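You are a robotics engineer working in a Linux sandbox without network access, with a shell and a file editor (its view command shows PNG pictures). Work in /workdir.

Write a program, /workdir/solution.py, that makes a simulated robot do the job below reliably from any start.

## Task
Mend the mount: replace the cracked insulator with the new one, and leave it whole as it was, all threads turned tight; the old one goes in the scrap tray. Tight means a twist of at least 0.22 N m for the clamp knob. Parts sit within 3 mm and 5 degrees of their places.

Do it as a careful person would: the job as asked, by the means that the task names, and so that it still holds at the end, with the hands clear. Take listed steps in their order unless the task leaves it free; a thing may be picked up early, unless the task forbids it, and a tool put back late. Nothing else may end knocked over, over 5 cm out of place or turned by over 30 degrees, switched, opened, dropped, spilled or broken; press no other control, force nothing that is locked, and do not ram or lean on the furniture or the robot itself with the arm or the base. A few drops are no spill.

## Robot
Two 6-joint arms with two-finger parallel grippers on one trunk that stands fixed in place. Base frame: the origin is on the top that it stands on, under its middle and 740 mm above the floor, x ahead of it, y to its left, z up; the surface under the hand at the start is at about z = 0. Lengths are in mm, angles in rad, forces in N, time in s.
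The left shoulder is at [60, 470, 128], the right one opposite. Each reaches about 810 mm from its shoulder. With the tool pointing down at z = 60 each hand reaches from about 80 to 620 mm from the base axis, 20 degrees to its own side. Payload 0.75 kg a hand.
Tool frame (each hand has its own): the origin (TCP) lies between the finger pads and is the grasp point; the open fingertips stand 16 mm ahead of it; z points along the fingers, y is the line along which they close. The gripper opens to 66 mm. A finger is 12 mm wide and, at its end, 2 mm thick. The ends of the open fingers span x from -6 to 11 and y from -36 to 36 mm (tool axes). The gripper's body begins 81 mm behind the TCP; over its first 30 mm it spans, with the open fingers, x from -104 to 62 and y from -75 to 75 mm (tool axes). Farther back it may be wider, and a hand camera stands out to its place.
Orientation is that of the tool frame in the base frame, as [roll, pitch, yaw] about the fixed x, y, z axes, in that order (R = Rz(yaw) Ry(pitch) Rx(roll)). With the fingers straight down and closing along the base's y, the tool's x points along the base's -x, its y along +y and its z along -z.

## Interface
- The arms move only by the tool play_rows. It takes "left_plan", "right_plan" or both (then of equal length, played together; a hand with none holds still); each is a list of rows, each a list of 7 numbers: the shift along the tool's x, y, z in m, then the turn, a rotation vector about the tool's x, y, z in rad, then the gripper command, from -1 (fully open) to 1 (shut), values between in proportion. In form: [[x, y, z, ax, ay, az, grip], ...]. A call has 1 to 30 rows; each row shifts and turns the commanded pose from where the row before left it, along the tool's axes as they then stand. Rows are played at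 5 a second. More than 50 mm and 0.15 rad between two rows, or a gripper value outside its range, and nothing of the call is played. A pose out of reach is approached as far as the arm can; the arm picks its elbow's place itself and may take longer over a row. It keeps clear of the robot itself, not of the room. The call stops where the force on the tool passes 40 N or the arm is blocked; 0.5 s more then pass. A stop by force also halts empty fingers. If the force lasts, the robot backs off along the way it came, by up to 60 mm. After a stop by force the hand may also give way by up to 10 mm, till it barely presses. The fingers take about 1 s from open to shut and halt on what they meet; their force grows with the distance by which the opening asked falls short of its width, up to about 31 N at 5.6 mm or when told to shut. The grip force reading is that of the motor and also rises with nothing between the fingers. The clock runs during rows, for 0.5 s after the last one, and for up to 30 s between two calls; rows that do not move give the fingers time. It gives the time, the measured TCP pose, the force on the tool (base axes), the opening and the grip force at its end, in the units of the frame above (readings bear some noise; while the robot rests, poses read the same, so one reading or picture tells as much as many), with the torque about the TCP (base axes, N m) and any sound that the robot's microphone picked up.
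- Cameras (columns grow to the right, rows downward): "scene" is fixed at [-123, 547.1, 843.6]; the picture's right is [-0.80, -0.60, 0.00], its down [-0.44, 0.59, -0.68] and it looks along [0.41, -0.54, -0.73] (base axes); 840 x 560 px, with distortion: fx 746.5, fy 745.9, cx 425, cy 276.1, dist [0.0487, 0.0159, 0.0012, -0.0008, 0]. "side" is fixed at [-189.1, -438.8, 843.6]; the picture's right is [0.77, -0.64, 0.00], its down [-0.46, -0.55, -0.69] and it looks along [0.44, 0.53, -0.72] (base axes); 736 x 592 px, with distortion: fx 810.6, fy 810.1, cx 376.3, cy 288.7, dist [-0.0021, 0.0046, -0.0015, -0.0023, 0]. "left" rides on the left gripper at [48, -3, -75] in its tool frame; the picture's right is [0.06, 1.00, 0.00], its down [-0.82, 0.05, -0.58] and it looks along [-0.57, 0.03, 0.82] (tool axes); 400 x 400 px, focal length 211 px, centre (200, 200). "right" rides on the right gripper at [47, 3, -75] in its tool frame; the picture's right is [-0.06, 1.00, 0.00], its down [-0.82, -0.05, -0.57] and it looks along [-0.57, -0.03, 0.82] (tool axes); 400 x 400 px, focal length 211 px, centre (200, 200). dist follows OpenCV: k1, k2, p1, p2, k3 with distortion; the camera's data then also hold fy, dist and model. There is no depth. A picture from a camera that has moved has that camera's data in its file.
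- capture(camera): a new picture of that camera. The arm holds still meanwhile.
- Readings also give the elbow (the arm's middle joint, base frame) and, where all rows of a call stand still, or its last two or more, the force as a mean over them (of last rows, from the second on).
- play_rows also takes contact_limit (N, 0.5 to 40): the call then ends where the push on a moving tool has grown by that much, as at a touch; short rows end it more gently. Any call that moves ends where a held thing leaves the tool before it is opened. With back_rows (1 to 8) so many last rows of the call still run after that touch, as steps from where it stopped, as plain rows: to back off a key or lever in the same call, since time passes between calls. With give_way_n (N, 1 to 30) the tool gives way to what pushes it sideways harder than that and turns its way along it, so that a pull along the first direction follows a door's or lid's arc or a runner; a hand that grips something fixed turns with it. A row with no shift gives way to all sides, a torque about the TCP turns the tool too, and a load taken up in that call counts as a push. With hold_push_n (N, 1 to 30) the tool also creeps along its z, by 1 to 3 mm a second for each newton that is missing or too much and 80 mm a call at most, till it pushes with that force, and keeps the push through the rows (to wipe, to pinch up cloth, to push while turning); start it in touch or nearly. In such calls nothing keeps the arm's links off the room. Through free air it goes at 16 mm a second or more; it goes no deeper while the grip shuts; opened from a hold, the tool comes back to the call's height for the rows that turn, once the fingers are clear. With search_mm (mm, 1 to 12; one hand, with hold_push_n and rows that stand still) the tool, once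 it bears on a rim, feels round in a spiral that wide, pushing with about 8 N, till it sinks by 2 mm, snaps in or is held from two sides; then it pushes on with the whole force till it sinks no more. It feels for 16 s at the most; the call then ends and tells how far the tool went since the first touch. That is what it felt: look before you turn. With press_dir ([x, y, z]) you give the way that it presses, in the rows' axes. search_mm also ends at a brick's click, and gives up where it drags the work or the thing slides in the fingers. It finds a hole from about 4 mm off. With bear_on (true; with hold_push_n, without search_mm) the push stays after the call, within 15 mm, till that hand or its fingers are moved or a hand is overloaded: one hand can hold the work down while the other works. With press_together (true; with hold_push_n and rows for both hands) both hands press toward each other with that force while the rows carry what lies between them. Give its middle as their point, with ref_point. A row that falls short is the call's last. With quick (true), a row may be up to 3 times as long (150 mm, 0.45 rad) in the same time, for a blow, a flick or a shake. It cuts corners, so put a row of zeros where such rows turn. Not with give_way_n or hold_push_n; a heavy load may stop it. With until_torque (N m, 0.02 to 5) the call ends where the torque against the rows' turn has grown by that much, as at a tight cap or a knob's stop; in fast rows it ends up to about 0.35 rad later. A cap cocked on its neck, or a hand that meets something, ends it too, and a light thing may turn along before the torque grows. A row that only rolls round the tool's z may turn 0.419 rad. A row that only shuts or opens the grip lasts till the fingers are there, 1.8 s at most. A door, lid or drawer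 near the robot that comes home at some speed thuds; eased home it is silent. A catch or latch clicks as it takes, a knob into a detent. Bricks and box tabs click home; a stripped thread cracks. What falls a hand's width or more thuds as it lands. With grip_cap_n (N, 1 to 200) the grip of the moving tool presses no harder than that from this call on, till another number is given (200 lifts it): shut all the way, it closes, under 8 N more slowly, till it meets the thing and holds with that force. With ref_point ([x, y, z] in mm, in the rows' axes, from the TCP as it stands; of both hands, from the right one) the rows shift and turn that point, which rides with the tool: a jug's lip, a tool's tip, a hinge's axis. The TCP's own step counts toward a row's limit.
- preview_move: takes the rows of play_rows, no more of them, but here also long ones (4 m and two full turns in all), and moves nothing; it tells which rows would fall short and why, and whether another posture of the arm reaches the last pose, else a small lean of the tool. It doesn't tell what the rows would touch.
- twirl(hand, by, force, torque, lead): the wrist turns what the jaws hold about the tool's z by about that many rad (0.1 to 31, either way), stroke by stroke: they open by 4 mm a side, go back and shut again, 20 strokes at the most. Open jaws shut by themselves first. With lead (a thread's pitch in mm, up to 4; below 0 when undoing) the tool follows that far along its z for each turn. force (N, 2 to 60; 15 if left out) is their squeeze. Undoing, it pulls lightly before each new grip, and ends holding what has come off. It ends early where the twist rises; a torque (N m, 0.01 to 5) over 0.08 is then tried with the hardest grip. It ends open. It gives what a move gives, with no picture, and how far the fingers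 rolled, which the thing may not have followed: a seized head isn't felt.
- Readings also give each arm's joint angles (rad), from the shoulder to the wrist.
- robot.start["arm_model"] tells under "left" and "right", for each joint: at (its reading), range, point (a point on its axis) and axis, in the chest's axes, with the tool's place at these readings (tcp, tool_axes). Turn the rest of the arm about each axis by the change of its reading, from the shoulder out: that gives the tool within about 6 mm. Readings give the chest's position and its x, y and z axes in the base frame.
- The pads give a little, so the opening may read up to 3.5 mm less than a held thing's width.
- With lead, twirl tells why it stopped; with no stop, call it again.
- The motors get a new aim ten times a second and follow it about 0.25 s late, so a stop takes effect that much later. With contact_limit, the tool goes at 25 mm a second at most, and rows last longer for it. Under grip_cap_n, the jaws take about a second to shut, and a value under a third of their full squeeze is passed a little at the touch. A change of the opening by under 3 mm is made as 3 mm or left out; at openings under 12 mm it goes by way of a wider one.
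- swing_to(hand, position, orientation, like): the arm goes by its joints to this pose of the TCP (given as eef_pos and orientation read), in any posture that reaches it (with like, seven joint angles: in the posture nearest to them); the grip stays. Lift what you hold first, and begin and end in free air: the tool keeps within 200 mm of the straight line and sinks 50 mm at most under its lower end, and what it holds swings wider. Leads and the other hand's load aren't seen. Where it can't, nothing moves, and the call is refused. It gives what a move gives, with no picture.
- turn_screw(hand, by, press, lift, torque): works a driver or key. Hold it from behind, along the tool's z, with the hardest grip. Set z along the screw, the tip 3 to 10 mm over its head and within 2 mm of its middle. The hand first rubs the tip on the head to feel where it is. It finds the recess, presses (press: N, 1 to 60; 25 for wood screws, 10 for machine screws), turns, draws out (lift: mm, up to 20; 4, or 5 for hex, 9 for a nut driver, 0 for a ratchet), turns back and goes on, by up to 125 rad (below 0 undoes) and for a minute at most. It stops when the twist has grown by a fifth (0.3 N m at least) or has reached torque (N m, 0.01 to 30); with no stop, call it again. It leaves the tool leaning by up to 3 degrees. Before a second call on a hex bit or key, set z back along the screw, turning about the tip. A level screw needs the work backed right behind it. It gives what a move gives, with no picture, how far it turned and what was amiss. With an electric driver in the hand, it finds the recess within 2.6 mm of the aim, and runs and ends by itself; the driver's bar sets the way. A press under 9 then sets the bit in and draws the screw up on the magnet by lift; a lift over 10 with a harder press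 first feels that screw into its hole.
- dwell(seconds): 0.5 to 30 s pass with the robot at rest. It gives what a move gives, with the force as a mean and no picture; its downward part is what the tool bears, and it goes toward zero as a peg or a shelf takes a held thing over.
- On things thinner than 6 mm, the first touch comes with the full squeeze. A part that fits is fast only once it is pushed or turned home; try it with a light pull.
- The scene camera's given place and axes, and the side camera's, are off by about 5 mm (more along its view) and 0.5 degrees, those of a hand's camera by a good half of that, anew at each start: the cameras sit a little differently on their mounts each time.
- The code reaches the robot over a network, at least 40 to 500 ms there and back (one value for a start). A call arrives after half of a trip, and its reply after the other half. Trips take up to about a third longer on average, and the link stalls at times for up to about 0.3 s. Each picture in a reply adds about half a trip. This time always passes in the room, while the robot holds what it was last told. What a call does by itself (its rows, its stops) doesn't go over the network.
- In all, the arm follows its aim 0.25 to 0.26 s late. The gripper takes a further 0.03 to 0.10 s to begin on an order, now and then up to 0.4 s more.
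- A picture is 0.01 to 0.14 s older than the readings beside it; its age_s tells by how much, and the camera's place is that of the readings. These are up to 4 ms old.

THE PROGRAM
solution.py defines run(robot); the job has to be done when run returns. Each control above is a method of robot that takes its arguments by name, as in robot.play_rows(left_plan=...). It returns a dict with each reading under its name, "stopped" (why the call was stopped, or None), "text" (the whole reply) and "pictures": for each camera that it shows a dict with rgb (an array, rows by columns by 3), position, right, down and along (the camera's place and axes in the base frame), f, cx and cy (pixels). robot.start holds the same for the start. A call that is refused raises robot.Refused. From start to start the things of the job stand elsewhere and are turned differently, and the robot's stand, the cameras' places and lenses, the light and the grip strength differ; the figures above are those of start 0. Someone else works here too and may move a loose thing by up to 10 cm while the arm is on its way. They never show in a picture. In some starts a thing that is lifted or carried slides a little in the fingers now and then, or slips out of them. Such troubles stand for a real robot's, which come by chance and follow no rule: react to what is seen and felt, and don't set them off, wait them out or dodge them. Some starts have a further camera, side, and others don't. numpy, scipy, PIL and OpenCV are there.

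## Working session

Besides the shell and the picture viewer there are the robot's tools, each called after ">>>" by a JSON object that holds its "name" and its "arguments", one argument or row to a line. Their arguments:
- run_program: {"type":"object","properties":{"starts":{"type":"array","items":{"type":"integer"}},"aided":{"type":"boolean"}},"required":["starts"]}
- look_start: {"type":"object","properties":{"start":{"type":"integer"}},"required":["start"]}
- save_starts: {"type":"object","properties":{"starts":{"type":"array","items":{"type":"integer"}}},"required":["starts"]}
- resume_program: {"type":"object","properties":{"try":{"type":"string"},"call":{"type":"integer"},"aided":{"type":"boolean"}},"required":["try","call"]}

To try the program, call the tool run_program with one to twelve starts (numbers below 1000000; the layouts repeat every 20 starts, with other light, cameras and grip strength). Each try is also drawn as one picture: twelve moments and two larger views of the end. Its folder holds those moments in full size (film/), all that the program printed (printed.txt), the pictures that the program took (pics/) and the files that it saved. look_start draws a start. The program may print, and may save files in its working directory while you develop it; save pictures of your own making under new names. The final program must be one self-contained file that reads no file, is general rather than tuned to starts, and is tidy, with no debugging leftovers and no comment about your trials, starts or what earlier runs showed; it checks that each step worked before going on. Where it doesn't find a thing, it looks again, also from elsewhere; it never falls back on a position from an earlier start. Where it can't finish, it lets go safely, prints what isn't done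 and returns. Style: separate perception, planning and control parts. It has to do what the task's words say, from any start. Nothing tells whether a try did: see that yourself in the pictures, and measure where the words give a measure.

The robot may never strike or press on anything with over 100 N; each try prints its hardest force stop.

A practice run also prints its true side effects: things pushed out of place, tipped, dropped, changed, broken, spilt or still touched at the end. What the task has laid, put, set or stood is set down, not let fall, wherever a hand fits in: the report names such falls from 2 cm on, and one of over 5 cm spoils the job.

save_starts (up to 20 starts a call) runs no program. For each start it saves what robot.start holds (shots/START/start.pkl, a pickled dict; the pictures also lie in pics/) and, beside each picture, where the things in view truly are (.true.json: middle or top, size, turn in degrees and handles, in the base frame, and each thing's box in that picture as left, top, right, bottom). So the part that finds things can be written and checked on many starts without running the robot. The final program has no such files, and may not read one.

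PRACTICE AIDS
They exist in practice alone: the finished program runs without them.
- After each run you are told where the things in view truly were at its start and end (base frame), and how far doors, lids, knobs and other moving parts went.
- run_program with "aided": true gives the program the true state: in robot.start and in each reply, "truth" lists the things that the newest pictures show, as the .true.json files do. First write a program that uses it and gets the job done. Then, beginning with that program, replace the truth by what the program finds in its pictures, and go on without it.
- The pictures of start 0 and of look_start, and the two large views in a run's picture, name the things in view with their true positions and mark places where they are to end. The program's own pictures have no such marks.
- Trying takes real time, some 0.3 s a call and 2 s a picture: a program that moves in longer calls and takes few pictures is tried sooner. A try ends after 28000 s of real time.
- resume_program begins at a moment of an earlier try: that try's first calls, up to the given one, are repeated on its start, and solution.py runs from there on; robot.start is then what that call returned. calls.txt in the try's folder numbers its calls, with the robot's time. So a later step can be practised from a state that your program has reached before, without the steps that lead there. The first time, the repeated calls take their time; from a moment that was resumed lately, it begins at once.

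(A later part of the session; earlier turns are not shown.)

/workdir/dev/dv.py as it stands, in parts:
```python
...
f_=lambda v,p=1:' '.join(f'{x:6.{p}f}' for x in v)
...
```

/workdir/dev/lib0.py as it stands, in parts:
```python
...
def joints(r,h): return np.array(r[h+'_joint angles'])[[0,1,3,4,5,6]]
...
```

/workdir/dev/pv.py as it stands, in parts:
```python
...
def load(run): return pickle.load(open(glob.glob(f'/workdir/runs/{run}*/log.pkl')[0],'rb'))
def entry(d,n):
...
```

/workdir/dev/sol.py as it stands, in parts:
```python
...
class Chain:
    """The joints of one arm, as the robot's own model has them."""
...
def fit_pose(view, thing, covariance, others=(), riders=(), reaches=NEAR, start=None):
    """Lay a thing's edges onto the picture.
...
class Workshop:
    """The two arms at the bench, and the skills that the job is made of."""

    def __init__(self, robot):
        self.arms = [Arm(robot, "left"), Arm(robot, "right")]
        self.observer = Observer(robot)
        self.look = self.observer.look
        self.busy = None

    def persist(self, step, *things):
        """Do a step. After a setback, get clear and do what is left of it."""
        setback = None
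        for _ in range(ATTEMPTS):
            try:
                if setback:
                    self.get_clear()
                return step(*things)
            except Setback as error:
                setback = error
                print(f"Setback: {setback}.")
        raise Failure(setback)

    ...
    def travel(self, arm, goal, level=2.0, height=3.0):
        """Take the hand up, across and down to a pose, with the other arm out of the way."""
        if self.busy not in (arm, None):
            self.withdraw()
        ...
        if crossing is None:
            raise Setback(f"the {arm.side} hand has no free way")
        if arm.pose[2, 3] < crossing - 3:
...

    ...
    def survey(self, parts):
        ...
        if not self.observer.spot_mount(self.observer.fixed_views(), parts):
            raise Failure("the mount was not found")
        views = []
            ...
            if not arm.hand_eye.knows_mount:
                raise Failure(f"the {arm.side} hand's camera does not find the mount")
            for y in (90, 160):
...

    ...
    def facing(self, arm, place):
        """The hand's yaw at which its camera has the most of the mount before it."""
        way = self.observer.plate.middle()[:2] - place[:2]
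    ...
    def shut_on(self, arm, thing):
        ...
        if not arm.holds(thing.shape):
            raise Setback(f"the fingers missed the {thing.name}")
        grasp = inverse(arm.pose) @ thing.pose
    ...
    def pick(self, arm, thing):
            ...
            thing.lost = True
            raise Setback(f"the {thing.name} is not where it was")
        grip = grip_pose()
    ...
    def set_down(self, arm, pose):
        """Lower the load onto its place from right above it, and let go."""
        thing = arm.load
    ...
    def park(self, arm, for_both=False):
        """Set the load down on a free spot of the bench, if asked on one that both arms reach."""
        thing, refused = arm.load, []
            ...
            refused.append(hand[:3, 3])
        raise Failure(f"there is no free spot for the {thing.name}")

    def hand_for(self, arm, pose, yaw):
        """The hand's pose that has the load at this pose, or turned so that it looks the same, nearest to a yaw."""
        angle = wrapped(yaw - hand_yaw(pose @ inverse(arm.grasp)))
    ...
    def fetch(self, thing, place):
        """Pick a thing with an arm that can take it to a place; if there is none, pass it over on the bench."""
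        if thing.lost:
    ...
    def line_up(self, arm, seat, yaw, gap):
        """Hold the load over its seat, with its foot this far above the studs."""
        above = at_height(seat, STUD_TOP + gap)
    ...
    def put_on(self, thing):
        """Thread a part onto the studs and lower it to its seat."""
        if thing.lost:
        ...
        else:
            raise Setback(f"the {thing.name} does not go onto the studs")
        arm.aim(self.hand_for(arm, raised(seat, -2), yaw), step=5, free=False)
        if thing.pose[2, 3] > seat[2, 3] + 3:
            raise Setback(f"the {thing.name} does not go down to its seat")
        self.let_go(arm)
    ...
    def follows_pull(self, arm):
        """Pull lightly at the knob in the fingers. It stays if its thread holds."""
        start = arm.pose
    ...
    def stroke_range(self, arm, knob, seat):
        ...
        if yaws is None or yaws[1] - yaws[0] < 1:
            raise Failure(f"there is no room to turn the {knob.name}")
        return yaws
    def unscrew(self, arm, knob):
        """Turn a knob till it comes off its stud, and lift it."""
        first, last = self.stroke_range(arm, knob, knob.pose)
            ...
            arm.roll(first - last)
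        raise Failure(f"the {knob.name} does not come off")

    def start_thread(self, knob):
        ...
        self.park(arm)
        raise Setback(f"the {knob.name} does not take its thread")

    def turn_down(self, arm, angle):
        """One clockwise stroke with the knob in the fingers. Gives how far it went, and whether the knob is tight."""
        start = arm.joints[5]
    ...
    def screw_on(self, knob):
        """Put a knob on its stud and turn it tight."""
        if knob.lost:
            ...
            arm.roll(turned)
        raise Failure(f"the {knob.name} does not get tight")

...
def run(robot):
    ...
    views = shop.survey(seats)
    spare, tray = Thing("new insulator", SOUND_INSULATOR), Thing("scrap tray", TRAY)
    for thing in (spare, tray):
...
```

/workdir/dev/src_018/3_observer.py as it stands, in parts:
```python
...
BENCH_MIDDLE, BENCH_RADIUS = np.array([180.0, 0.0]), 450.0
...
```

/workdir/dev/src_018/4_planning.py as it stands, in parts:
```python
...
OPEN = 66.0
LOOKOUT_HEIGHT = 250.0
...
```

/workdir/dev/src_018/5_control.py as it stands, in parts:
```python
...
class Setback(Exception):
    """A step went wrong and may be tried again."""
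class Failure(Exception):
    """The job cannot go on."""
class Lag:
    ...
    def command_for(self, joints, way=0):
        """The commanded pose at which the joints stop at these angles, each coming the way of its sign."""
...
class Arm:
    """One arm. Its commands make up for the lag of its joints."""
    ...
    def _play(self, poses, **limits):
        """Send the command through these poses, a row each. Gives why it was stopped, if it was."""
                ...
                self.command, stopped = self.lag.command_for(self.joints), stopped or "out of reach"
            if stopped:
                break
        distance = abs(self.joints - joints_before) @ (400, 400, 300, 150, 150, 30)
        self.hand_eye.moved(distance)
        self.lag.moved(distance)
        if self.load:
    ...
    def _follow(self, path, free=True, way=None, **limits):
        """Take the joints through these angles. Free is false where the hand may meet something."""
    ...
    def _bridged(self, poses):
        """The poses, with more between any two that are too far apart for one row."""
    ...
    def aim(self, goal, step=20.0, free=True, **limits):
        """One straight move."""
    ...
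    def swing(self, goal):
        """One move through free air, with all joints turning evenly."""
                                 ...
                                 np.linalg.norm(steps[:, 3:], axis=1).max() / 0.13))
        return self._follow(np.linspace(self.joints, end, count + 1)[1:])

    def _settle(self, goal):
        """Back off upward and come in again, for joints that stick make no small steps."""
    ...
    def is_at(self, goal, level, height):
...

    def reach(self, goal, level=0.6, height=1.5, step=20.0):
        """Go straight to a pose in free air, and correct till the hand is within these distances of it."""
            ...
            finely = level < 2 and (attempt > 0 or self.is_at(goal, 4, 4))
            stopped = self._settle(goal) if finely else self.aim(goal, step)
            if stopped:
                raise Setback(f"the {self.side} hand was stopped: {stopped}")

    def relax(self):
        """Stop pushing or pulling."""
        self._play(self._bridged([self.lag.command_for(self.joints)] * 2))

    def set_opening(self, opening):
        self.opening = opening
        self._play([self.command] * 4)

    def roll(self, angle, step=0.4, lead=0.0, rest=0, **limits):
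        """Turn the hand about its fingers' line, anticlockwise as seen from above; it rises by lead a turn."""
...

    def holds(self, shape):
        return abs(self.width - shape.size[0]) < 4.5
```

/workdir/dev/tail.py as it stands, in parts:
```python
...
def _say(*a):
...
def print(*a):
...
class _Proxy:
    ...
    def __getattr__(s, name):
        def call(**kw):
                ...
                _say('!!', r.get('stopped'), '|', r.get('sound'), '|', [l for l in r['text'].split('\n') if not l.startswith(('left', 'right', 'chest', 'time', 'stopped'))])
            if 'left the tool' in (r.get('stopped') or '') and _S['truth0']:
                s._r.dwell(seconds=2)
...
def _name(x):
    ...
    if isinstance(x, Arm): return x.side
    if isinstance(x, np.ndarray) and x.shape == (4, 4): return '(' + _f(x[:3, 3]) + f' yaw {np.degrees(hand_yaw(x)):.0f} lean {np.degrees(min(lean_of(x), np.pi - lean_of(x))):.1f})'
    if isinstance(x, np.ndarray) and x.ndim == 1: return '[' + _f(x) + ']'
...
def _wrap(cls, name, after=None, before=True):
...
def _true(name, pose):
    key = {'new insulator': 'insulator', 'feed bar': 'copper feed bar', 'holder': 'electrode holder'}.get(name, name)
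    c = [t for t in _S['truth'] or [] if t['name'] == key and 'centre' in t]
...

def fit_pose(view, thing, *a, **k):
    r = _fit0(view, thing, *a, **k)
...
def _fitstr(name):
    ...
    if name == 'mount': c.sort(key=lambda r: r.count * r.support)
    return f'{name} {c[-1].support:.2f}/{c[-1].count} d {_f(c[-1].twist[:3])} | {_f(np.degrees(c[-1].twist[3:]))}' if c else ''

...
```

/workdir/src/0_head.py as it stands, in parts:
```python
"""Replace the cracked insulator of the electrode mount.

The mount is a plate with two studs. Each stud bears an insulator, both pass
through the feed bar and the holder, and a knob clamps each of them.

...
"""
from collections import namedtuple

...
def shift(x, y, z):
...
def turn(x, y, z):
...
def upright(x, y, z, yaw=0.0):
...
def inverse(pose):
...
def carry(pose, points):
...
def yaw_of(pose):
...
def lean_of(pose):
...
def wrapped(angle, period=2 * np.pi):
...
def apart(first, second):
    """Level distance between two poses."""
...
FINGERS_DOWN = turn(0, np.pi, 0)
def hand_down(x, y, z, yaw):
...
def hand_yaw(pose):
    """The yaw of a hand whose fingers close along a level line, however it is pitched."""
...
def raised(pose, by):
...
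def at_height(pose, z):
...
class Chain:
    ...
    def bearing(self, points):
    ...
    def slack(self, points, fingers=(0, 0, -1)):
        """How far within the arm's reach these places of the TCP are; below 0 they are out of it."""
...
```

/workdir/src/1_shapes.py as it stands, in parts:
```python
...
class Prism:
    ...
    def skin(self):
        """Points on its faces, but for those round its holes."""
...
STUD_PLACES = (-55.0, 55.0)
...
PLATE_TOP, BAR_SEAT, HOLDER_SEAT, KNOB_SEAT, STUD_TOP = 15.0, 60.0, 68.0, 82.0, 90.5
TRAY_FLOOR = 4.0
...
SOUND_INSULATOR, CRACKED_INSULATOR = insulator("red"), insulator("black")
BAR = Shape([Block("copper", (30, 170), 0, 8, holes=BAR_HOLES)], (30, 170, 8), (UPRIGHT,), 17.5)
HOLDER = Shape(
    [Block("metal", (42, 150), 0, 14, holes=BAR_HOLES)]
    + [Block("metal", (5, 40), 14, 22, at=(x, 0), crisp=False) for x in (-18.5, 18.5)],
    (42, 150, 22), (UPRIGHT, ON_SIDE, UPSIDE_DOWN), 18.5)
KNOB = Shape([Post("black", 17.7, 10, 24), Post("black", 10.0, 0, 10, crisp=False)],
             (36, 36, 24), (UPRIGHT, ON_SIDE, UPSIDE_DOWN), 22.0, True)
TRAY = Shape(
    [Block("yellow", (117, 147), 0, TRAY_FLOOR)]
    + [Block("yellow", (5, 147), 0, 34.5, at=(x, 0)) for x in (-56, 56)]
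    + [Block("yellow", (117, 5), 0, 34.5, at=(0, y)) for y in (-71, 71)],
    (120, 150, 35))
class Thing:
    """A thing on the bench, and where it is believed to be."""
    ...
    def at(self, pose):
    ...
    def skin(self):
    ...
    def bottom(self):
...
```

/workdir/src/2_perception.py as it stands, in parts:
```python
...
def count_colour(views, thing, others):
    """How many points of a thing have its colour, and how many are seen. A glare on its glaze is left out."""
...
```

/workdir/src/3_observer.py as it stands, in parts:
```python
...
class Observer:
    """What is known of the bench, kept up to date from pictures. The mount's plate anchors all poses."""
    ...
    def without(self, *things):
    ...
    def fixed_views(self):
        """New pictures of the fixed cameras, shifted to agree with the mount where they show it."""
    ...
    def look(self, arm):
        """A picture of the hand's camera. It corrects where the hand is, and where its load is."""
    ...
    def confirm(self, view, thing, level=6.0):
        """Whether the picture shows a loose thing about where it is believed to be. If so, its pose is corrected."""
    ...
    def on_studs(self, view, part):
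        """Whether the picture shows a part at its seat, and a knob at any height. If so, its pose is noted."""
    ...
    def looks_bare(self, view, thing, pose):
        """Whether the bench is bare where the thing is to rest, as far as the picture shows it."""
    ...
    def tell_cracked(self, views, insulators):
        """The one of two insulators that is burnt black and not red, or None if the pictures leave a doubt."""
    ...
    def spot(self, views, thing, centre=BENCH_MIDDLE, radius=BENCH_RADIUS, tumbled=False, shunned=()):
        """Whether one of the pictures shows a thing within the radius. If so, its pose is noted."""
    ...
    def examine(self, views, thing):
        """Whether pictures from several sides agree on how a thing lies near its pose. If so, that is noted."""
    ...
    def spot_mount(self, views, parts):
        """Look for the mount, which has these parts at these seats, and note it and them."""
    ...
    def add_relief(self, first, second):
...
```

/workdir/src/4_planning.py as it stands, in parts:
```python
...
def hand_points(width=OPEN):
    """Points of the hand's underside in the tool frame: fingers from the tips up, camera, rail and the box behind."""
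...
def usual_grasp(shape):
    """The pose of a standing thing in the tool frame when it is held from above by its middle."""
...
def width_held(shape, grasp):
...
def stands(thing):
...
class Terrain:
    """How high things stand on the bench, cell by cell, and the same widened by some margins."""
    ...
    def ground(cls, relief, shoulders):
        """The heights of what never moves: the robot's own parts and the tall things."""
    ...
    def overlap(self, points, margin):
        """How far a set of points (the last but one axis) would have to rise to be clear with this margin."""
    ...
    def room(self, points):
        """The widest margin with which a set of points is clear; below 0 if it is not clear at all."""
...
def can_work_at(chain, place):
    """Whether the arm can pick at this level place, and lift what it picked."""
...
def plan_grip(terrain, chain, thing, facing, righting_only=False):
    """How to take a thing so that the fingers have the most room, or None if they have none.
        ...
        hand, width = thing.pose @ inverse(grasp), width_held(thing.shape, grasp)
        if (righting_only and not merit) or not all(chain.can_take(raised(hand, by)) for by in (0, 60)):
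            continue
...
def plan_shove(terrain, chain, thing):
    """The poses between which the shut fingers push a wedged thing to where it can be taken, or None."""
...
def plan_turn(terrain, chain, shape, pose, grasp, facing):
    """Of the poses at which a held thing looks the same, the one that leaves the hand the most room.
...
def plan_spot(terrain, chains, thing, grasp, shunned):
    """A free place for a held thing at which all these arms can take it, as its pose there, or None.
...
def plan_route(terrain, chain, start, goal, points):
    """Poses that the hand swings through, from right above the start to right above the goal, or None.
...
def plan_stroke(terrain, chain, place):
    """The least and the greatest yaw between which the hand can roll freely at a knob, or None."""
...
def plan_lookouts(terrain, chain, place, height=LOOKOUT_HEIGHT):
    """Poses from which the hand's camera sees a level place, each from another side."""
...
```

```bash
cd /workdir && python - <<'E'
def sub(path, old, new, count=1):
    s=open(path).read()
    assert s.count(old)>=1, (path, old)
    open(path,'w').write(s.replace(old,new,count))
p='src/5_control.py'
sub(p,'''        return self._follow(np.linspace(self.joints, end, count + 1)[1:])
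''','''        self._expect_free(self._follow(np.linspace(self.joints, end, count + 1)[1:]))

    def _expect_free(self, stopped):
        self.check_load()
        if stopped:
            raise Setback(f"the {self.side} hand was stopped ({stopped})")
''')
sub(p,'''level=0.6, height=1.5, step=20.0):''','''level=0.6, height=1.5, step=20.0, **limits):''')
sub(p,'''            stopped = self._settle(goal) if finely else self.aim(goal, step)
            if stopped:
                raise Setback(f"the {self.side} hand was stopped: {stopped}")

    def relax(self):
        """Stop pushing or pulling."""
        self._play(self._bridged([self.lag.command_for(self.joints)] * 2))

    def set_opening(self, opening):
        self.opening = opening
        self._play([self.command] * 4)
''','''            self._expect_free(self._settle(goal) if finely else self.aim(goal, step, **limits))

    def relax(self, rows=2):
        """Stop pushing or pulling."""
        self._play(self._bridged([self.lag.command_for(self.joints)] * rows))

    def set_opening(self, opening):
        self.opening = opening
        self.relax(4)
''')
sub(p,'''    def holds(self, shape):
        return abs(self.width - shape.size[0]) < 4.5
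''','''    def holds(self, width):
        return abs(self.width - width) < 4.5

    def check_load(self):
        if self.load and not self.holds(width_held(self.load.shape, self.grasp)):
            thing, self.load = self.load, None
            thing.lost = True
            raise Setback(f"the {thing.name} slipped out of the fingers")


''')
sub(p,'''            if stopped:
                break
        distance''','''            if stopped:
                break
        if self.load and "left the tool" in (stopped or ""):
            self.width = 0.0
        distance''')
E
cat > src/6_job.py <<'E'
# =============================================================================
# The job
# =============================================================================

THREAD_PITCH = 1.5
SEATING_TWIST = 0.15   # N m; a rise by this much tells that a knob has met the holder
TIGHT_TWIST = 0.40     # N m as read: the 0.22 that are asked, the wrist's own friction and a margin
THREAD_PULL = 13.5     # N as read: more than the arm's friction, less than makes the fingers slide
TOUCH = 22.0           # N; a push that grows by this much ends a careful move
STROKE_OPENING = 52.0  # of the fingers while they roll back round a knob
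ATTEMPTS = 5
SWEEP = [np.array([x, y, 0.0]) for x in (140, 340) for y in (250, 0, -250)]


class Workshop:
    """The two arms at the bench, and the skills that the job is made of."""

    def __init__(self, robot):
        self.arms = [Arm(robot, "left"), Arm(robot, "right")]
        self.observer = Observer(robot)
        self.look = self.observer.look
        self.busy = None
        self.ground = self.map_ground()

    def persist(self, step):
        """Do a step. After a setback, get clear and do what is left of it."""
        setback = None
        for _ in range(2 * ATTEMPTS):
            try:
                if setback:
                    self.get_clear()
                return step()
            except Setback as error:
                setback = error
                print(f"Setback: {setback}.")
        raise Failure(setback)

    def give_up(self):
        """Set down what is held and take the hands away."""
        self.get_clear()
        for arm in self.arms:
            if arm.load:
                self.park(arm)
        self.withdraw()

    # ---- getting about

    def get_clear(self):
        arm = self.busy
        if arm:
            arm.set_opening(0 if arm.load else OPEN if arm.opening == 0 and arm.width > 20 else arm.opening)
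            arm.reach(at_height(arm.pose, max(arm.pose[2, 3], 150)), 5, 8, step=10)
            if arm.load is None:
                arm.set_opening(OPEN)

    def map_ground(self):
        return Terrain.ground(self.observer.relief, [arm.chain.shoulder for arm in self.arms])

    def terrain(self, *without):
        return Terrain(self.ground, self.observer.without(*without))

    def nearest_arms(self, place):
        return sorted(self.arms, key=lambda arm: np.linalg.norm(arm.chain.shoulder - place) - 30 * (arm is self.busy))

    def arms_for(self, place, name):
        """The arms that can work at a place, the nearer one first."""
        able = [arm for arm in self.nearest_arms(place) if can_work_at(arm.chain, place)]
        if not able:
            raise Failure(f"the {name} is out of reach")
        return able

    def travel(self, arm, goal, level=2.0, height=3.0):
        """Take the hand up, across and down to a pose, with the other arm out of the way."""
        if self.busy not in (arm, None):
            self.withdraw()
        self.busy = arm
        points = hand_points(arm.width)
        if arm.load:
            points = np.vstack([points, carry(arm.grasp, arm.load.shape.skin)])
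        route = plan_route(self.terrain(arm.load), arm.chain, arm.pose, goal, points)
        if route is None:
            raise Setback(f"the {arm.side} hand has no free way")
        if arm.pose[2, 3] < route[0][2, 3] - 3:
            arm.reach(route[0], 4, 5, step=12)
        for stop in route[1:]:
            arm.swing(stop)
        arm.reach(goal, level, height)

    def withdraw(self):
        if self.busy:
            self.travel(self.busy, self.busy.home, 15, 15)
            self.busy = None

    # ---- finding things

    def views_of(self, place, height, count):
        """Pictures of a place from one side after the other."""
        lookouts = [(arm, pose) for arm in self.nearest_arms(place)
                    for pose in plan_lookouts(self.terrain(), arm.chain, place, height)]
        for arm, pose in lookouts[:count]:
            self.travel(arm, pose, 10, 10)
            yield self.look(arm)

    def find_mount(self, parts):
        for arm in self.arms:
            self.look(arm)
            arm.swing(arm.home)
        if self.observer.spot_mount(self.observer.fixed_views(), parts):
            return
        for arm in self.arms:
            side = np.sign(arm.chain.shoulder[1])
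            for y, yaw in ((260, -0.8), (120, 0)):
                self.travel(arm, hand_down(130, y * side, arm.home[2, 3], yaw * side), 10, 10)
                if self.observer.spot_mount([self.look(arm)], parts):
                    return
        raise Failure("the mount was not found")

    def survey(self):
        """Let each arm take its bearings from the mount, and map what stands tall on the bench."""
        views, middle = [], self.observer.plate.middle()
        for arm in self.arms[::-1]:
            for lookout in plan_lookouts(self.terrain(), arm.chain, middle):
                if lookout[0, 3] < middle[0] + 40 and not (arm.hand_eye.knows_mount and arm.hand_eye.knows_fingers):
                    self.travel(arm, lookout, 10, 10)
                    views.append(self.look(arm))
            if not arm.hand_eye.knows_mount:
                raise Failure(f"the {arm.side} hand's camera does not find the mount")
            for y in (90, 160):
                self.travel(arm, hand_down(170, y * np.sign(arm.chain.shoulder[1]), LOOKOUT_HEIGHT, 0), 10, 10)
                views.append(self.look(arm))
            self.observer.add_relief(*views[-2:])
            self.ground = self.map_ground()
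        return views

    def find_cracked(self, views, insulators):
        views = list(views)
        more = self.views_of(self.observer.plate.middle(), 170, 8)
        while (cracked := self.observer.tell_cracked(views, insulators)) is None:
            views.append(next(more, None))
            if views[-1] is None:
                raise Failure("neither insulator can be told to be the cracked one")
        return cracked

    def sights(self, thing):
        """Pictures that may show a lost thing, each with where to search: round its last place, then everywhere."""
        if thing in self.observer.things:
            place = thing.middle()
            for view in self.views_of(place, 200, 3):
                yield view, place[:2], 180
        self.withdraw()
        for view in self.observer.fixed_views():
            yield view, BENCH_MIDDLE, BENCH_RADIUS
        for place in SWEEP:
            for view in self.views_of(place, LOOKOUT_HEIGHT, 2):
                yield view, place[:2], 200

    def find(self, thing):
        """Search till the thing is seen, on the studs or from two sides wherever it lies."""
        observer, decoys = self.observer, []
        for view, centre, radius in self.sights(thing):
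            if thing.seat is not None and observer.on_studs(view, thing):
                return
            if observer.spot([view], thing, centre, radius, tumbled=True, shunned=decoys):
                views = list(self.views_of(thing.middle(), max(160, thing.top() + 90), 2))
                if views and observer.examine(views, thing):
                    return
                decoys.append(thing.middle()[:2])
                thing.lost = True
        raise Failure(f"the {thing.name} was not found within reach")

    def check_place(self, arm, thing, level):
        view = self.look(arm)
        if not (thing.mounted or self.observer.confirm(view, thing, level)):
            thing.lost = True
            raise Setback(f"the {thing.name} is not where it was")

    # ---- picking and putting

    def facing(self, arm, place):
        """The hand's yaw at which its camera has the most of the mount before it."""
        way = self.observer.plate.middle()[:2] - place[:2]
        return np.arctan2(way[1], way[0]) if np.linalg.norm(way) > 20 else arm.chain.bearing(place)

    def bearer(self, thing):
        return next((arm for arm in self.arms if arm.load is thing), None)

    def shut_on(self, arm, thing, width):
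        arm.set_opening(0)
        if not arm.holds(width):
            thing.lost = True
            raise Setback(f"the fingers missed the {thing.name}")

    def pick(self, arm, thing):
        """Take a thing from where it lies, or off the studs, and lift it clear."""
        terrain = self.terrain(thing)
        grip = plan_grip(terrain, arm.chain, thing, self.facing(arm, thing.middle()))
        if grip is None:
            self.shove(arm, thing)
            raise Setback(f"the {thing.name} had to be pushed free")

        def hand():
            return thing.pose @ inverse(grip.grasp)

        top = max(thing.top(), STUD_TOP * thing.mounted)
        self.travel(arm, at_height(hand(), top + 45))
        self.check_place(arm, thing, 6.0)
        if terrain.room(carry(hand(), hand_points(grip.opening))) < 0:
            raise Setback(f"the {thing.name} leaves the fingers less room than it seemed")
        roomy, arm.opening = grip.opening == OPEN, grip.opening
        arm.reach(at_height(hand(), top + 26), 2 if roomy else 0.8, 4)
        arm.reach(raised(hand(), 3), 2.5, 3, step=5, contact_limit=TOUCH)
        self.check_place(arm, thing, 2.0)
        arm.reach(hand(), 1.0 if roomy else 2.0, 1.2)
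        self.shut_on(arm, thing, width_held(thing.shape, grip.grasp))
        arm.load, arm.grasp = thing, inverse(arm.pose) @ thing.pose
        arm.grasp[1, 3] -= carry(arm.grasp, thing.shape.middle)[1]
        if thing.mounted and not thing.shape.is_round:
            thing.last_grasp = grip.grasp
        self.lift(arm)

    def shove(self, arm, thing):
        """Push a thing that the fingers cannot get round to a freer place."""
        poses = plan_shove(self.terrain(thing), arm.chain, thing)
        if poses is None:
            raise Failure(f"the {thing.name} lies where the fingers cannot get at it")
        start, end = poses
        self.travel(arm, at_height(start, thing.top() + 45))
        self.check_place(arm, thing, 6.0)
        arm.set_opening(0)
        arm.reach(start, 2.5, 2, step=5, contact_limit=TOUCH)
        arm.aim(end, step=5, free=False, contact_limit=TOUCH)
        thing.pose, thing.lost = shift(*(arm.pose - start)[:3, 3]) @ thing.pose, True

    def lift(self, arm):
        thing = arm.load
        rise = max(25, 15 + self.terrain(thing).overlap(thing.skin(), 16))
        arm.reach(raised(arm.pose, min(rise, STUD_TOP + 20)), 4, 5, step=7)
        thing.mounted = False
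        self.look(arm)

    def let_go(self, arm):
        thing = arm.load
        arm.relax()
        arm.load = None
        arm.set_opening(min(OPEN, width_held(thing.shape, arm.grasp) + 14))
        arm.opening = OPEN
        arm.reach(at_height(arm.pose, thing.top() + 45), 4, 6, step=10)

    def set_down(self, arm, pose):
        """Lower the load onto its place from right above it, and let go."""
        thing, hand = arm.load, pose @ inverse(arm.grasp)
        floor = thing.at(pose).bottom()
        fingers_first = max(0, floor - carry(hand, hand_points(arm.width))[:, 2].min())
        arm.reach(raised(hand, 14), 2, 2, step=10)
        arm.aim(raised(hand, fingers_first - 2.5), step=2.5, free=False, contact_limit=TOUCH)
        arm.check_load()
        is_down = thing.bottom() < floor + fingers_first + 5
        self.let_go(arm)
        if not (is_down and self.observer.confirm(self.look(arm), thing, 4.0)):
            thing.lost = True
            raise Setback(f"the {thing.name} does not rest as it was put")

    def park(self, arm, for_both=False):
        """Set the load down on a free spot of the bench, if asked on one that both arms reach."""
        thing, refused = arm.load, []
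        chains = [arm.chain] + [other.chain for other in self.arms if for_both and other is not arm]

        def shunned(places):
            shared = np.min([other.chain.slack(places) for other in self.arms], axis=0) > -30
            near_refused = sum(np.linalg.norm(places - place, axis=1) < 90 for place in refused)
            return 150 * shared * (not for_both) + 1000 * near_refused

        for _ in range(ATTEMPTS):
            pose = plan_spot(self.terrain(thing), chains, thing, arm.grasp, shunned)
            if pose is None:
                break
            self.travel(arm, raised(pose, 70) @ inverse(arm.grasp))
            if self.observer.looks_bare(self.look(arm), thing, pose):
                return self.set_down(arm, pose)
            refused.append(pose[:3, 3] * (1, 1, 0))
        raise Failure(f"there is no free spot for the {thing.name}")

    def stand_up(self, thing):
        """See to it that a loose thing stands upright on the bench, a quarter turn at a time."""
        for _ in range(ATTEMPTS):
            if lean_of(thing.pose) < 0.045 and thing.bottom() < 3:
                return
            arm = self.arms_for(thing.middle(), thing.name)[0]
            self.pick(arm, thing)
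            self.park(arm)
        raise Failure(f"the {thing.name} does not come upright")

    def fetch(self, thing, place):
        """Pick a thing with an arm that can take it to a place; if there is none, pass it over on the bench."""
        bringers, arm = self.arms_for(place, f"place for the {thing.name}"), self.bearer(thing)
        if arm and lean_of(FINGERS_DOWN @ arm.grasp) > 0.3:
            self.park(arm)
            arm = None
        if arm is None:
            if not thing.mounted:
                self.stand_up(thing)
            takers = self.arms_for(thing.middle(), thing.name)
            arm = [*(able for able in bringers if able in takers), *takers][0]
            self.pick(arm, thing)
        if arm not in bringers:
            self.park(arm, for_both=True)
            arm = bringers[0]
            self.pick(arm, thing)
        return arm

    def hand_for(self, arm, pose, yaw):
        """The hand's pose that has the load at this pose, or turned so that it looks the same, nearest to a yaw."""
        angle = wrapped(yaw - hand_yaw(pose @ inverse(arm.grasp)))
        if not arm.load.shape.is_round:
            angle = np.pi * np.round(angle / np.pi)
        return pose @ turn(0, 0, angle) @ inverse(arm.grasp)

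    def yaw_at(self, arm, pose, facing):
        """The hand's best yaw for putting its load at a pose."""
        hand = plan_turn(self.terrain(arm.load), arm.chain, arm.load.shape, pose, arm.grasp, facing)
        if hand is None:
            self.start_over(arm, "is held so that it does not get to its place")
        return hand_yaw(hand)

    def start_over(self, arm, trouble):
        """Put the load down, to take it anew."""
        thing = arm.load
        self.lift(arm)
        self.park(arm)
        raise Setback(f"the {thing.name} {trouble}")

    # ---- on the studs

    def line_up(self, arm, yaw, gap):
        """Hold the load over its seat, with its foot this far above the studs."""
        above = at_height(arm.load.seat, STUD_TOP + gap)
        for _ in range(4):
            arm.reach(self.hand_for(arm, above, yaw), 0.6, 1.5, step=8)
            if self.look(arm).shows_load and arm.is_at(self.hand_for(arm, above, yaw), 0.8, 2):
                break

    def bring(self, arm, yaw):
        """Take the load to just above its seat."""
        self.travel(arm, self.hand_for(arm, at_height(arm.load.seat, STUD_TOP + 30), yaw))
        self.look(arm)
        if lean_of(FINGERS_DOWN @ arm.grasp) > 0.3:
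            self.start_over(arm, "has turned in the fingers")

    def put_on(self, thing):
        """Thread a part onto the studs and lower it to its seat."""
        if thing.lost:
            self.find(thing)
        if thing.mounted:
            return
        seat = thing.seat
        arm = self.fetch(thing, seat[:3, 3])
        yaw = self.yaw_at(arm, seat, self.facing(arm, seat[:3, 3]))
        self.bring(arm, yaw)
        for _ in range(ATTEMPTS):
            self.line_up(arm, yaw, 5)
            arm.aim(self.hand_for(arm, at_height(seat, STUD_TOP - 6), yaw), step=3, free=False)
            arm.check_load()
            self.look(arm)
            if thing.pose[2, 3] < STUD_TOP - 3 and lean_of(thing.pose) < 0.05:
                break
        else:
            self.start_over(arm, "does not go onto the studs")
        arm.aim(self.hand_for(arm, raised(seat, -2), yaw), step=5, free=False)
        arm.check_load()
        if thing.pose[2, 3] > seat[2, 3] + 4:
            raise Setback(f"the {thing.name} does not go down to its seat")
        self.let_go(arm)
        if not self.observer.on_studs(self.look(arm), thing):
            thing.lost = True
            raise Setback(f"the {thing.name} is not seen at its seat")

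    def follows_pull(self, arm):
        """Pull lightly at the knob in the fingers. It stays if its thread holds."""
        start = arm.pose
        for pull in (4, 7, 10, 13):
            arm.aim(raised(start, pull), step=8, free=False)
            if arm.force[2] < -THREAD_PULL:
                arm.relax()
                return False
            if arm.pose[2, 3] > start[2, 3] + 6:
                break
        return True

    def stroke_range(self, arm, knob):
        yaws = plan_stroke(self.terrain(knob), arm.chain, knob.seat[:3, 3] + (0, 0, KNOB.grip_z + 5))
        if yaws is None or yaws[1] - yaws[0] < 1:
            raise Failure(f"there is no room to turn the {knob.name}")
        return yaws

    def grip_knob(self, arm, knob, yaw):
        """Shut the fingers on a knob that is on its stud."""
        if arm is not self.busy or apart(arm.pose, knob.seat) > 8 or arm.pose[2, 3] > STUD_TOP + 40:
            self.travel(arm, hand_down(*knob.seat[:2, 3], STUD_TOP + 55, yaw))
            self.look(arm)
        arm.reach(hand_down(*knob.seat[:2, 3], knob.pose[2, 3] + KNOB.grip_z, yaw), 1.0, 2, step=10)
        self.shut_on(arm, knob, KNOB.size[0])

    def unscrew(self, arm, knob):
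        """Turn a knob till it comes off its stud, and lift it."""
        first, last = self.stroke_range(arm, knob)
        for _ in range(int(60 / (last - first))):
            self.grip_knob(arm, knob, first)
            arm.roll(last - first, lead=THREAD_PITCH)
            height = min(STUD_TOP, knob.pose[2, 3] + THREAD_PITCH * (last - first) / (2 * np.pi))
            knob.pose = at_height(knob.seat, height)
            arm.grasp = inverse(arm.pose) @ upright(*arm.pose[:2, 3], height)
            if height > STUD_TOP - 2.5 and self.follows_pull(arm):
                arm.load, knob.pose = knob, arm.pose @ arm.grasp
                return self.lift(arm)
            arm.set_opening(STROKE_OPENING)
            arm.roll(first - last)
        raise Failure(f"the {knob.name} does not come off")

    def start_thread(self, knob):
        """Set a knob on its stud and turn it till its thread holds. Gives the arm that did it."""
        seat = knob.seat
        arm = self.fetch(knob, seat[:3, 3])
        last, first = self.stroke_range(arm, knob)
        self.bring(arm, first)
        for _ in range(ATTEMPTS):
            self.line_up(arm, first, 3)
            arm.aim(self.hand_for(arm, at_height(seat, STUD_TOP - 2.5), first), step=3, free=False)
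            arm.check_load()
            if self.look(arm).shows_load and apart(knob.pose, seat) < 1.3:
                arm.roll(last - first, 0.25, THREAD_PITCH)
                arm.check_load()
                if not self.follows_pull(arm):
                    arm.load, knob.pose, knob.mounted = None, at_height(seat, STUD_TOP - 2), True
                    arm.set_opening(STROKE_OPENING)
                    arm.roll(first - last)
                    return arm
                arm.reach(raised(arm.pose, 5), 3, 3)
                arm.roll(first - last)
        self.start_over(arm, "does not take its thread")

    def turn_down(self, arm, angle):
        """One clockwise stroke with the knob in the fingers. Gives how far it went, and whether the knob is tight."""
        start = arm.joints[5]
        if arm.roll(-angle, 0.15, THREAD_PITCH, until_torque=SEATING_TWIST):
            for _ in range(int(angle / 0.06)):
                if abs(arm.joints[5] - start) >= angle or arm.torque[2] >= TIGHT_TWIST:
                    break
                arm.roll(-0.06, rest=2)
        return abs(arm.joints[5] - start), arm.torque[2] >= TIGHT_TWIST

    def screw_on(self, knob):
        """Put a knob on its stud and turn it tight."""
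        if knob.lost:
            self.find(knob)
        if knob.mounted:
            self.unscrew(self.arms_for(knob.middle(), knob.name)[0], knob)
        arm = self.start_thread(knob)
        last, first = self.stroke_range(arm, knob)
        for _ in range(int(50 / (first - last))):
            self.grip_knob(arm, knob, first)
            turned, tight = self.turn_down(arm, first - last)
            knob.pose = at_height(knob.seat, max(KNOB_SEAT, knob.pose[2, 3] - THREAD_PITCH * turned / (2 * np.pi)))
            if tight:
                break
            arm.set_opening(STROKE_OPENING)
            arm.roll(turned)
        else:
            raise Setback(f"the {knob.name} does not get tight")
        twist = arm.torque[2]
        arm.set_opening(OPEN)
        arm.reach(raised(arm.pose, 45), 4, 6, step=10)
        self.observer.on_studs(self.look(arm), knob)
        if knob.pose[2, 3] > KNOB_SEAT + 3.5:
            raise Setback(f"the {knob.name} jams above the holder")
        print(f"The {knob.name} is tight: the wrist read {twist:.2f} N m.")

    def take_off(self, thing):
        """Take a part off the mount and stand it on the bench."""
        if thing.lost:
            self.find(thing)
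        if thing.mounted and not self.bearer(thing):
            arm = self.arms_for(thing.middle(), thing.name)[0]
            (self.unscrew if thing.shape is KNOB else self.pick)(arm, thing)
        if self.bearer(thing):
            self.park(self.bearer(thing))
        self.stand_up(thing)

    def scrap(self, thing, tray):
        """Put a part into the tray, unless it is there."""
        for sought in (thing, tray):
            if sought.lost:
                self.find(sought)
        inside = (abs(carry(inverse(tray.pose), thing.middle())) < (*TRAY.size[:2] / 2 - 15, 35)).all()
        if inside and not self.bearer(thing):
            return
        arm = self.fetch(thing, tray.middle())
        yaw = self.yaw_at(arm, upright(*tray.pose[:2, 3], TRAY_FLOOR), arm.chain.bearing(tray.middle()))
        self.travel(arm, self.hand_for(arm, upright(*tray.pose[:2, 3], 90), yaw))
        self.check_place(arm, tray, 6.0)
        self.set_down(arm, self.hand_for(arm, upright(*tray.pose[:2, 3], TRAY_FLOOR), yaw) @ arm.grasp)


class Repair:
    """The parts of the mount, and the steps that mend it."""

    def __init__(self, robot):
        self.shop = Workshop(robot)
        self.knobs = [Thing(f"{side} knob", KNOB) for side in ("right", "left")]
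        self.insulators = [Thing("insulator", SOUND_INSULATOR) for _ in STUD_PLACES]
        self.bar, self.holder = Thing("feed bar", BAR), Thing("holder", HOLDER)
        self.spare, self.tray = Thing("new insulator", SOUND_INSULATOR), Thing("scrap tray", TRAY)
        self.cracked = None

    def take_stock(self):
        shop, observer = self.shop, self.shop.observer
        seats = {self.bar: shift(0, 0, BAR_SEAT), self.holder: shift(0, 0, HOLDER_SEAT)}
        for knob, insulator, y in zip(self.knobs, self.insulators, STUD_PLACES):
            seats.update({knob: shift(0, y, KNOB_SEAT), insulator: shift(0, y, PLATE_TOP)})
        if observer.plate is None:
            shop.find_mount(seats)
        views = shop.survey()
        for thing in (self.spare, self.tray):
            if not observer.spot(views, thing):
                shop.find(thing)
        self.cracked = shop.find_cracked(views, self.insulators)
        self.cracked.name, self.cracked.shape = "cracked insulator", CRACKED_INSULATOR
        self.spare.seat = self.cracked.seat

    def check_scrap(self):
        views = self.shop.views_of(self.cracked.middle(), 160, 2)
        self.cracked.lost = not any(self.shop.observer.confirm(view, self.cracked) for view in views)
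        self.shop.scrap(self.cracked, self.tray)

    def steps(self):
        shop = self.shop
        return [
            ("find the parts", self.take_stock),
            *((f"take off the {part.name}", partial(shop.take_off, part))
              for part in (*self.knobs, self.holder, self.bar)),
            ("scrap the cracked insulator", lambda: shop.scrap(self.cracked, self.tray)),
            *((f"put on the {part.name}", partial(shop.put_on, part)) for part in (self.spare, self.bar, self.holder)),
            *((f"screw the {knob.name} tight", partial(shop.screw_on, knob)) for knob in self.knobs),
            ("see that the cracked insulator is still in the tray", self.check_scrap),
            ("take the hands clear", shop.withdraw),
        ]


def run(robot):
    repair = Repair(robot)
    steps = repair.steps()
    try:
        while steps:
            repair.shop.persist(steps[0][1])
            steps.pop(0)
        print("The mount is mended, and the cracked insulator is in the scrap tray.")
    except (Failure, robot.Refused) as error:
        print(f"Stopped: {error}. Not done: {'; '.join(text for text, _ in steps)}.")
        try:
            repair.shop.persist(repair.shop.give_up)
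        except (Failure, robot.Refused) as later:
            print(f"The hands could not be taken clear: {later}.")
E
sed -i 's/^from collections import namedtuple/from collections import namedtuple\nfrom functools import partial/' src/0_head.py; python --version; cat dev/build.py
```

```text
Python 3.13.15
import glob,sys
src=''.join(open(f).read() for f in sorted(glob.glob('/workdir/src/[0-9]_*.py'))).rstrip()+'\n'
open('/workdir/dev/sol.py','w').write(src)
if len(sys.argv)>1:
    open('/workdir/solution.py','w').write(src+('' if sys.argv[1]=='final' else '\n\n'+open('/workdir/dev/'+sys.argv[1]+'.py').read()))
```

```bash
cd /workdir && python - <<'E'
def sub(path, old, new, count=1):
    s=open(path).read()
    assert s.count(old)>=1, (path, old)
    open(path,'w').write(s.replace(old,new,count))
p='src/6_job.py'
sub(p,'''        if arm:
            arm.set_opening(0 if arm.load else OPEN if arm.opening == 0 and arm.width > 20 else arm.opening)
            arm.reach(at_height(arm.pose, max(arm.pose[2, 3], 150)), 5, 8, step=10)
            if arm.load is None:
                arm.set_opening(OPEN)
''','''        if arm is None:
            return
        arm.relax()
        if arm.load is None and arm.opening == 0 and arm.width > 6:
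            arm.set_opening(min(OPEN, arm.width + 14))
        arm.reach(at_height(arm.pose, max(arm.pose[2, 3], 140)), 5, 8, step=10)
        if arm.load is None:
            arm.set_opening(OPEN)
''')
sub(p,'''        poses = plan_shove(self.terrain(thing), arm.chain, thing)
''','''        poses = None if thing.mounted else plan_shove(self.terrain(thing), arm.chain, thing)
''')
sub('src/4_planning.py','for by in (0, 60)):','for by in (0, 40)):')
p='dev/tail.py'
s=open(p).read()
a=s.index("            if 'left the tool' in"); b=s.index("            return r\n        return call")
s=s[:a]+'''            return r
        return call
'''+s[b+len("            return r\n        return call\n"):]
s=s.replace("""{'new insulator': 'insulator', """,""" {'left knob': 'clamp knob', 'right knob': 'clamp knob', 'new insulator': 'insulator', """.strip()+' ')
s=s.replace("""tilt {t['tilt']}\"""","""tilt {t['tilt']} yaw {t['yaw']}\"""")
s=s.replace("""f' yaw {np.degrees(hand_yaw(x)):.0f} lean {np.degrees(min(lean_of(x), np.pi - lean_of(x))):.1f})'""","""f' yaw {np.degrees(hand_yaw(x)):.0f} lean {np.degrees(lean_of(x)):.1f})'""")
s=s.replace("""_wrap(Observer, 'on_studs'""","""_wrap(Observer, 'examine', lambda o, r, views, t: _say('EXAMINE', t.name, r, _name(t.pose), 'middle', _name(t.middle()), _true(t.name, t.pose)), False)
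_wrap(Observer, 'tell_cracked', lambda o, r, views, ins: _say('cracked', r and _name(r.pose), [count_colour(views, old, o.without(old)).tolist() for old in ins]), False)
_wrap(Observer, 'on_studs'""")
s=s.replace("""('__init__', 'terrain', 'arms_for', 'check_load', 'facing', 'hand_for', 'stroke_range', 'shut_on', 'follows_pull', 'let_go', 'lift', 'persist', 'bearer', 'turn_down', 'line_up', 'fetch')""","""('__init__', 'terrain', 'arms_for', 'facing', 'hand_for', 'stroke_range', 'shut_on', 'follows_pull', 'let_go', 'lift', 'persist', 'bearer', 'turn_down', 'line_up', 'fetch', 'map_ground', 'nearest_arms', 'views_of', 'sights', 'check_place', 'yaw_at', 'bring', 'grip_knob', 'stand_up')""")
s=s.replace("""_run = run
""","""_pr0, _pg0 = plan_route, plan_grip


def plan_route(*a):
    r = _pr0(*a)
    if r and len(r) > 2: _say('DETOUR', *[_name(x) for x in r])
    return r


def plan_grip(terrain, chain, thing, facing, **k):
    r = _pg0(terrain, chain, thing, facing, **k)
    if not k and (r is None or r.opening < OPEN or not stands(thing)): _say('GRIP', r and (r.opening, _name(thing.pose @ inverse(r.grasp))))
    return r


_run = run
""")
s=s.replace("return f'{name} {c[-1].support","return f'{name.split()[-1]} {c[-1].support")
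s=s.replace("def fit_pose(view, thing, *a, **k):","def fit_pose(view, thing, *a, **k):")
open(p,'w').write(s)
E
python dev/build.py tail; python -c "import solution"; rm -f trace.txt; python -m pyflakes dev/sol.py 2>&1 | head
cd dev && cat > t5.py <<'E'
from pv import *
import sol
# offline checks of the new planning on logged states
for run,n in (('018_start8',None),('018_start19',None),('018_start16',None),('018_start10',158)):
    d=load(run); s=d['start']
    chains={h:Chain(s['arm_model'][h],np.array(s['chest position'])) for h in ('left','right')}
    relief=[e['relief'] for e in d['log'] if 'relief' in e][-1]
    n=n or [e['n'] for e in d['log'] if 'things' in e][-1]
    e,v,T=entry(d,n)
    t0=time.time(); g=Terrain.ground(relief,[c.shoulder for c in chains.values()]); t1=time.time()
    ter=Terrain(g,[t for t in T if t.name!=e['load']]); t2=time.time()
    print(run,n,e['load'],f'ground {t1-t0:.2f} terrain {t2-t1:.2f}')
    plate=T[0]
    for h,c in chains.items():
        for y in (-55,55):
            p=carry(plate.pose,(0,y,109)); print('  ',h,f_(p),can_work_at(c,p),np.round(np.diff(plan_stroke(Terrain(g,[t for t in T if t.name!='clamp knob']),c,p) or [0,0]),2))
    o=Observer(None); o.plate=plate; o.things=T
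    for t in T[1:]:
        if t.pose[2,3]<5:
            t0=time.time(); r=o.confirm(v,t); gp=t.shape.grip_z and plan_grip(Terrain(g,o.without(t)),chains['left'],t,0); print('  ',t.name,r,gp and gp.opening,f'{time.time()-t0:.2f}')
    if e['load']:
        t=[t for t in T if t.name==e['load']][0]; t0=time.time()
        p=plan_spot(ter,[chains[e['side']]],t,usual_grasp(t.shape),lambda p:0); print('   spot',f_(p[:3,3]),f'{time.time()-t0:.2f}')
E
python t5.py
```

```text
python3.13: No module named pyflakes
018_start8 207 cracked insulator ground 0.25 terrain 0.04
   left  221.4  -20.5  109.0 True [5.4]
   left  221.9   89.5  109.0 True [5.4]
   right  221.4  -20.5  109.0 True [5.4]
   right  221.9   89.5  109.0 False [5.4]
   feed bar False 66.0 0.04
   holder True None 0.06
   clamp knob False None 0.04
   clamp knob False 66.0 0.06
   new insulator False 66.0 0.06
   scrap tray False None 0.01
   spot  122.0   64.0    0.0 0.61
018_start19 187 clamp knob ground 0.29 terrain 0.04
   left  129.2   -8.0  109.0 True [5.4]
   left  130.0  102.0  109.0 True [5.4]
   right  129.2   -8.0  109.0 True [5.4]
   right  130.0  102.0  109.0 False [5.4]
   new insulator False 66.0 0.06
   scrap tray False None 0.01
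   spot  110.0  208.0    0.0 0.49
018_start16 68 clamp knob ground 0.35 terrain 0.04
   left  186.4   45.1  109.0 True [5.4]
   left  186.2  155.1  109.0 True [5.4]
   right  186.4   45.1  109.0 True [5.4]
   right  186.2  155.1  109.0 False [5.4]
   new insulator False 66.0 0.06
   scrap tray False None 0.01
   spot  182.0  -56.0    0.0 0.49
018_start10 158 None ground 0.24 terrain 0.04
   left  275.4   50.5  109.0 True [5.4]
   left  275.0  160.5  109.0 True [5.4]
   right  275.4   50.5  109.0 False [5.4]
   right  275.0  160.5  109.0 False [5.4]
   feed bar True 66.0 0.08
   holder False 66.0 0.04
   clamp knob True 66.0 0.07
   clamp knob False 66.0 0.06
   new insulator True 66.0 0.08
   scrap tray True None 0.05
```

```bash
cd /workdir/dev && cat > t6.py <<'E'
from pv import *
d=load('018_start8'); s=d['start']
chains={h:Chain(s['arm_model'][h],np.array(s['chest position'])) for h in ('left','right')}
relief=[e['relief'] for e in d['log'] if 'relief' in e][-1]
e,v,T=entry(d,207); g=Terrain.ground(relief,[c.shoulder for c in chains.values()])
o=Observer(None); o.plate=T[0]; o.things=T
for t in T:
    print(t.name,f_(t.pose[:3,3]),np.degrees(yaw_of(t.pose)).round(),[ (h,can_work_at(c,t.middle()),t.shape.grip_z and bool(plan_grip(Terrain(g,o.without(t)),c,t,0))) for h,c in chains.items()])
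h=[t for t in T if t.name=='holder'][0]
t0=time.time(); r=plan_shove(Terrain(g,o.without(h)),chains['left'],h); print(r and [f_(p[:3,3]) for p in r],time.time()-t0)
im=Terrain(g,T).heights[0]; im=np.clip(im[::-1,::-1]**0.5*16,0,255).astype(np.uint8); cv2.imwrite('/workdir/v/m.png',cv2.applyColorMap(im,cv2.COLORMAP_TURBO))
E
python t6.py
```

```text
mount  221.7   34.5    0.0 -0.0 [('left', np.True_, None), ('right', np.True_, None)]
feed bar  305.7  255.2    0.2 0.0 [('left', np.True_, True), ('right', np.False_, False)]
holder  359.9   90.5    0.2 -9.0 [('left', np.True_, False), ('right', np.False_, False)]
clamp knob  229.9 -128.8    0.1 -163.0 [('left', np.False_, False), ('right', np.True_, True)]
insulator  221.4  -20.5   15.0 -0.0 [('left', np.True_, True), ('right', np.True_, True)]
clamp knob  217.3  200.5    0.9 -177.0 [('left', np.True_, True), ('right', np.False_, False)]
cracked insulator  121.7   74.1   26.4 29.0 [('left', np.True_, True), ('right', np.False_, True)]
new insulator  112.3  213.4    0.0 0.0 [('left', np.True_, True), ('right', np.False_, False)]
scrap tray   85.6 -202.1    0.7 -22.0 [('left', np.False_, None), ('right', np.True_, None)]
None 0.042087554931640625
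```

View /workdir/v/m.png

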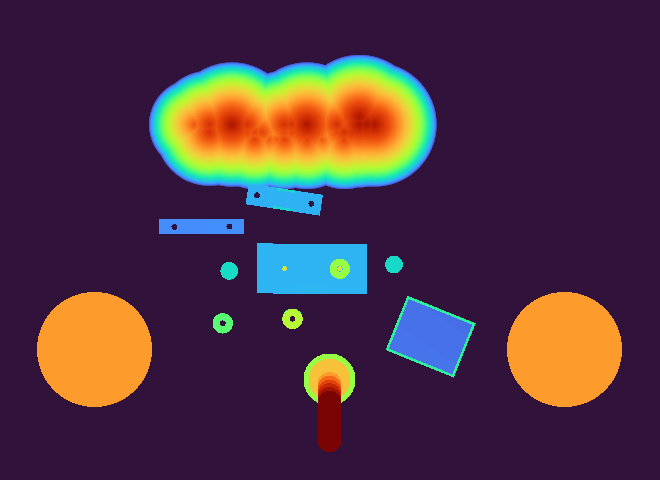

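```bash
cd /workdir/dev && cat > t7.py <<'E'
from pv import *
for k in range(8,20):
    d=load(f'018_start{k}'); s=d['start']
    R=[e['relief'] for e in d['log'] if 'relief' in e][-1]
    lf=[t for t in s['truth'] if t['name']=='leaflet']
    keep=np.ones(len(R),bool)
    for _ in range(5):
        A=np.c_[R[keep,1:],np.ones(keep.sum())]; c=np.linalg.lstsq(A,R[keep,0],rcond=None)[0]
        r=R[:,0]-np.c_[R[:,1:],np.ones(len(R))]@c; keep=abs(r)<max(6,2*np.std(r[keep]))
    print(k,len(R),keep.sum(),'dx/dy %.2f dx/dz %.2f'%(c[0],c[1]),'res %.1f max %.0f min %.0f'%(r[keep].std(),r.max(),r.min()),'y',f_([R[:,1].min(),R[:,1].max()],0),'z',f_([R[:,2].min(),R[:,2].max()],0),'foot x %.0f'%(c[2]+c[0]*R[:,1].mean()), lf and {a:lf[0][a] for a in lf[0] if a in('centre','size','yaw')})
E
python t7.py; python pv.py z=1.6 raw 018_start8 $(python - <<'E'
from pv import *
d=load('018_start8'); print([e['n'] for e in d['log'] if 'things' in e and 146<e['n']][0])
E
)
```

```text
8 100 90 dx/dy 0.01 dx/dz 0.54 res 2.9 max 17 min -6 y   -104    267 z     66    232 foot x 394 {'centre': [503.0, 126.0, 133.0], 'size': [420.0, 193.0, 265.0], 'yaw': -91.0}
9 120 105 dx/dy -0.04 dx/dz 0.56 res 2.4 max 19 min -8 y   -134    270 z     65    231 foot x 391 {'centre': [481.0, 77.0, 133.0], 'size': [420.0, 193.0, 265.0], 'yaw': -87.0}
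10 105 94 dx/dy 0.20 dx/dz 0.56 res 2.7 max 330 min -9 y   -328    342 z     66    222 foot x 476 {'centre': [591.0, 156.0, 133.0], 'size': [420.0, 193.0, 265.0], 'yaw': -101.0}
11 93 86 dx/dy 0.25 dx/dz 0.58 res 2.8 max 465 min -5 y   -369    299 z     66    237 foot x 386 {'centre': [504.0, 199.0, 133.0], 'size': [420.0, 193.0, 265.0], 'yaw': -105.0}
12 134 118 dx/dy -0.03 dx/dz 0.58 res 2.6 max 18 min -11 y   -179    251 z     67    226 foot x 441 {'centre': [542.0, 33.0, 133.0], 'size': [420.0, 193.0, 265.0], 'yaw': -89.0}
13 121 115 dx/dy -0.08 dx/dz 0.55 res 2.2 max 37 min -7 y   -247    178 z     65    235 foot x 382 {'centre': [481.0, -45.0, 133.0], 'size': [420.0, 193.0, 265.0], 'yaw': -85.0}
14 142 140 dx/dy -0.13 dx/dz 0.57 res 2.5 max 21 min -9 y   -264    156 z     66    252 foot x 338 {'centre': [440.0, -52.0, 133.0], 'size': [420.0, 193.0, 265.0], 'yaw': -84.0}
15 92 68 dx/dy -0.04 dx/dz 0.57 res 2.8 max 25 min -9 y   -259    116 z     67    224 foot x 416 {'centre': [514.0, -103.0, 133.0], 'size': [420.0, 193.0, 265.0], 'yaw': -90.0}
16 158 137 dx/dy -0.32 dx/dz 0.59 res 2.7 max 138 min -12 y   -330    223 z     66    236 foot x 371 []
17 113 111 dx/dy 0.24 dx/dz 0.57 res 1.9 max 8 min -12 y     40    263 z     66    249 foot x 324 {'centre': [434.0, 178.0, 133.0], 'size': [420.0, 193.0, 265.0], 'yaw': -104.0}
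18 134 130 dx/dy -0.02 dx/dz 0.54 res 2.3 max 16 min -6 y   -112    250 z     67    245 foot x 359 {'centre': [454.0, 107.0, 133.0], 'size': [420.0, 193.0, 265.0], 'yaw': -90.0}
19 152 120 dx/dy -0.29 dx/dz 0.57 res 2.2 max 92 min -19 y   -233    149 z     67    268 foot x 268 []
```

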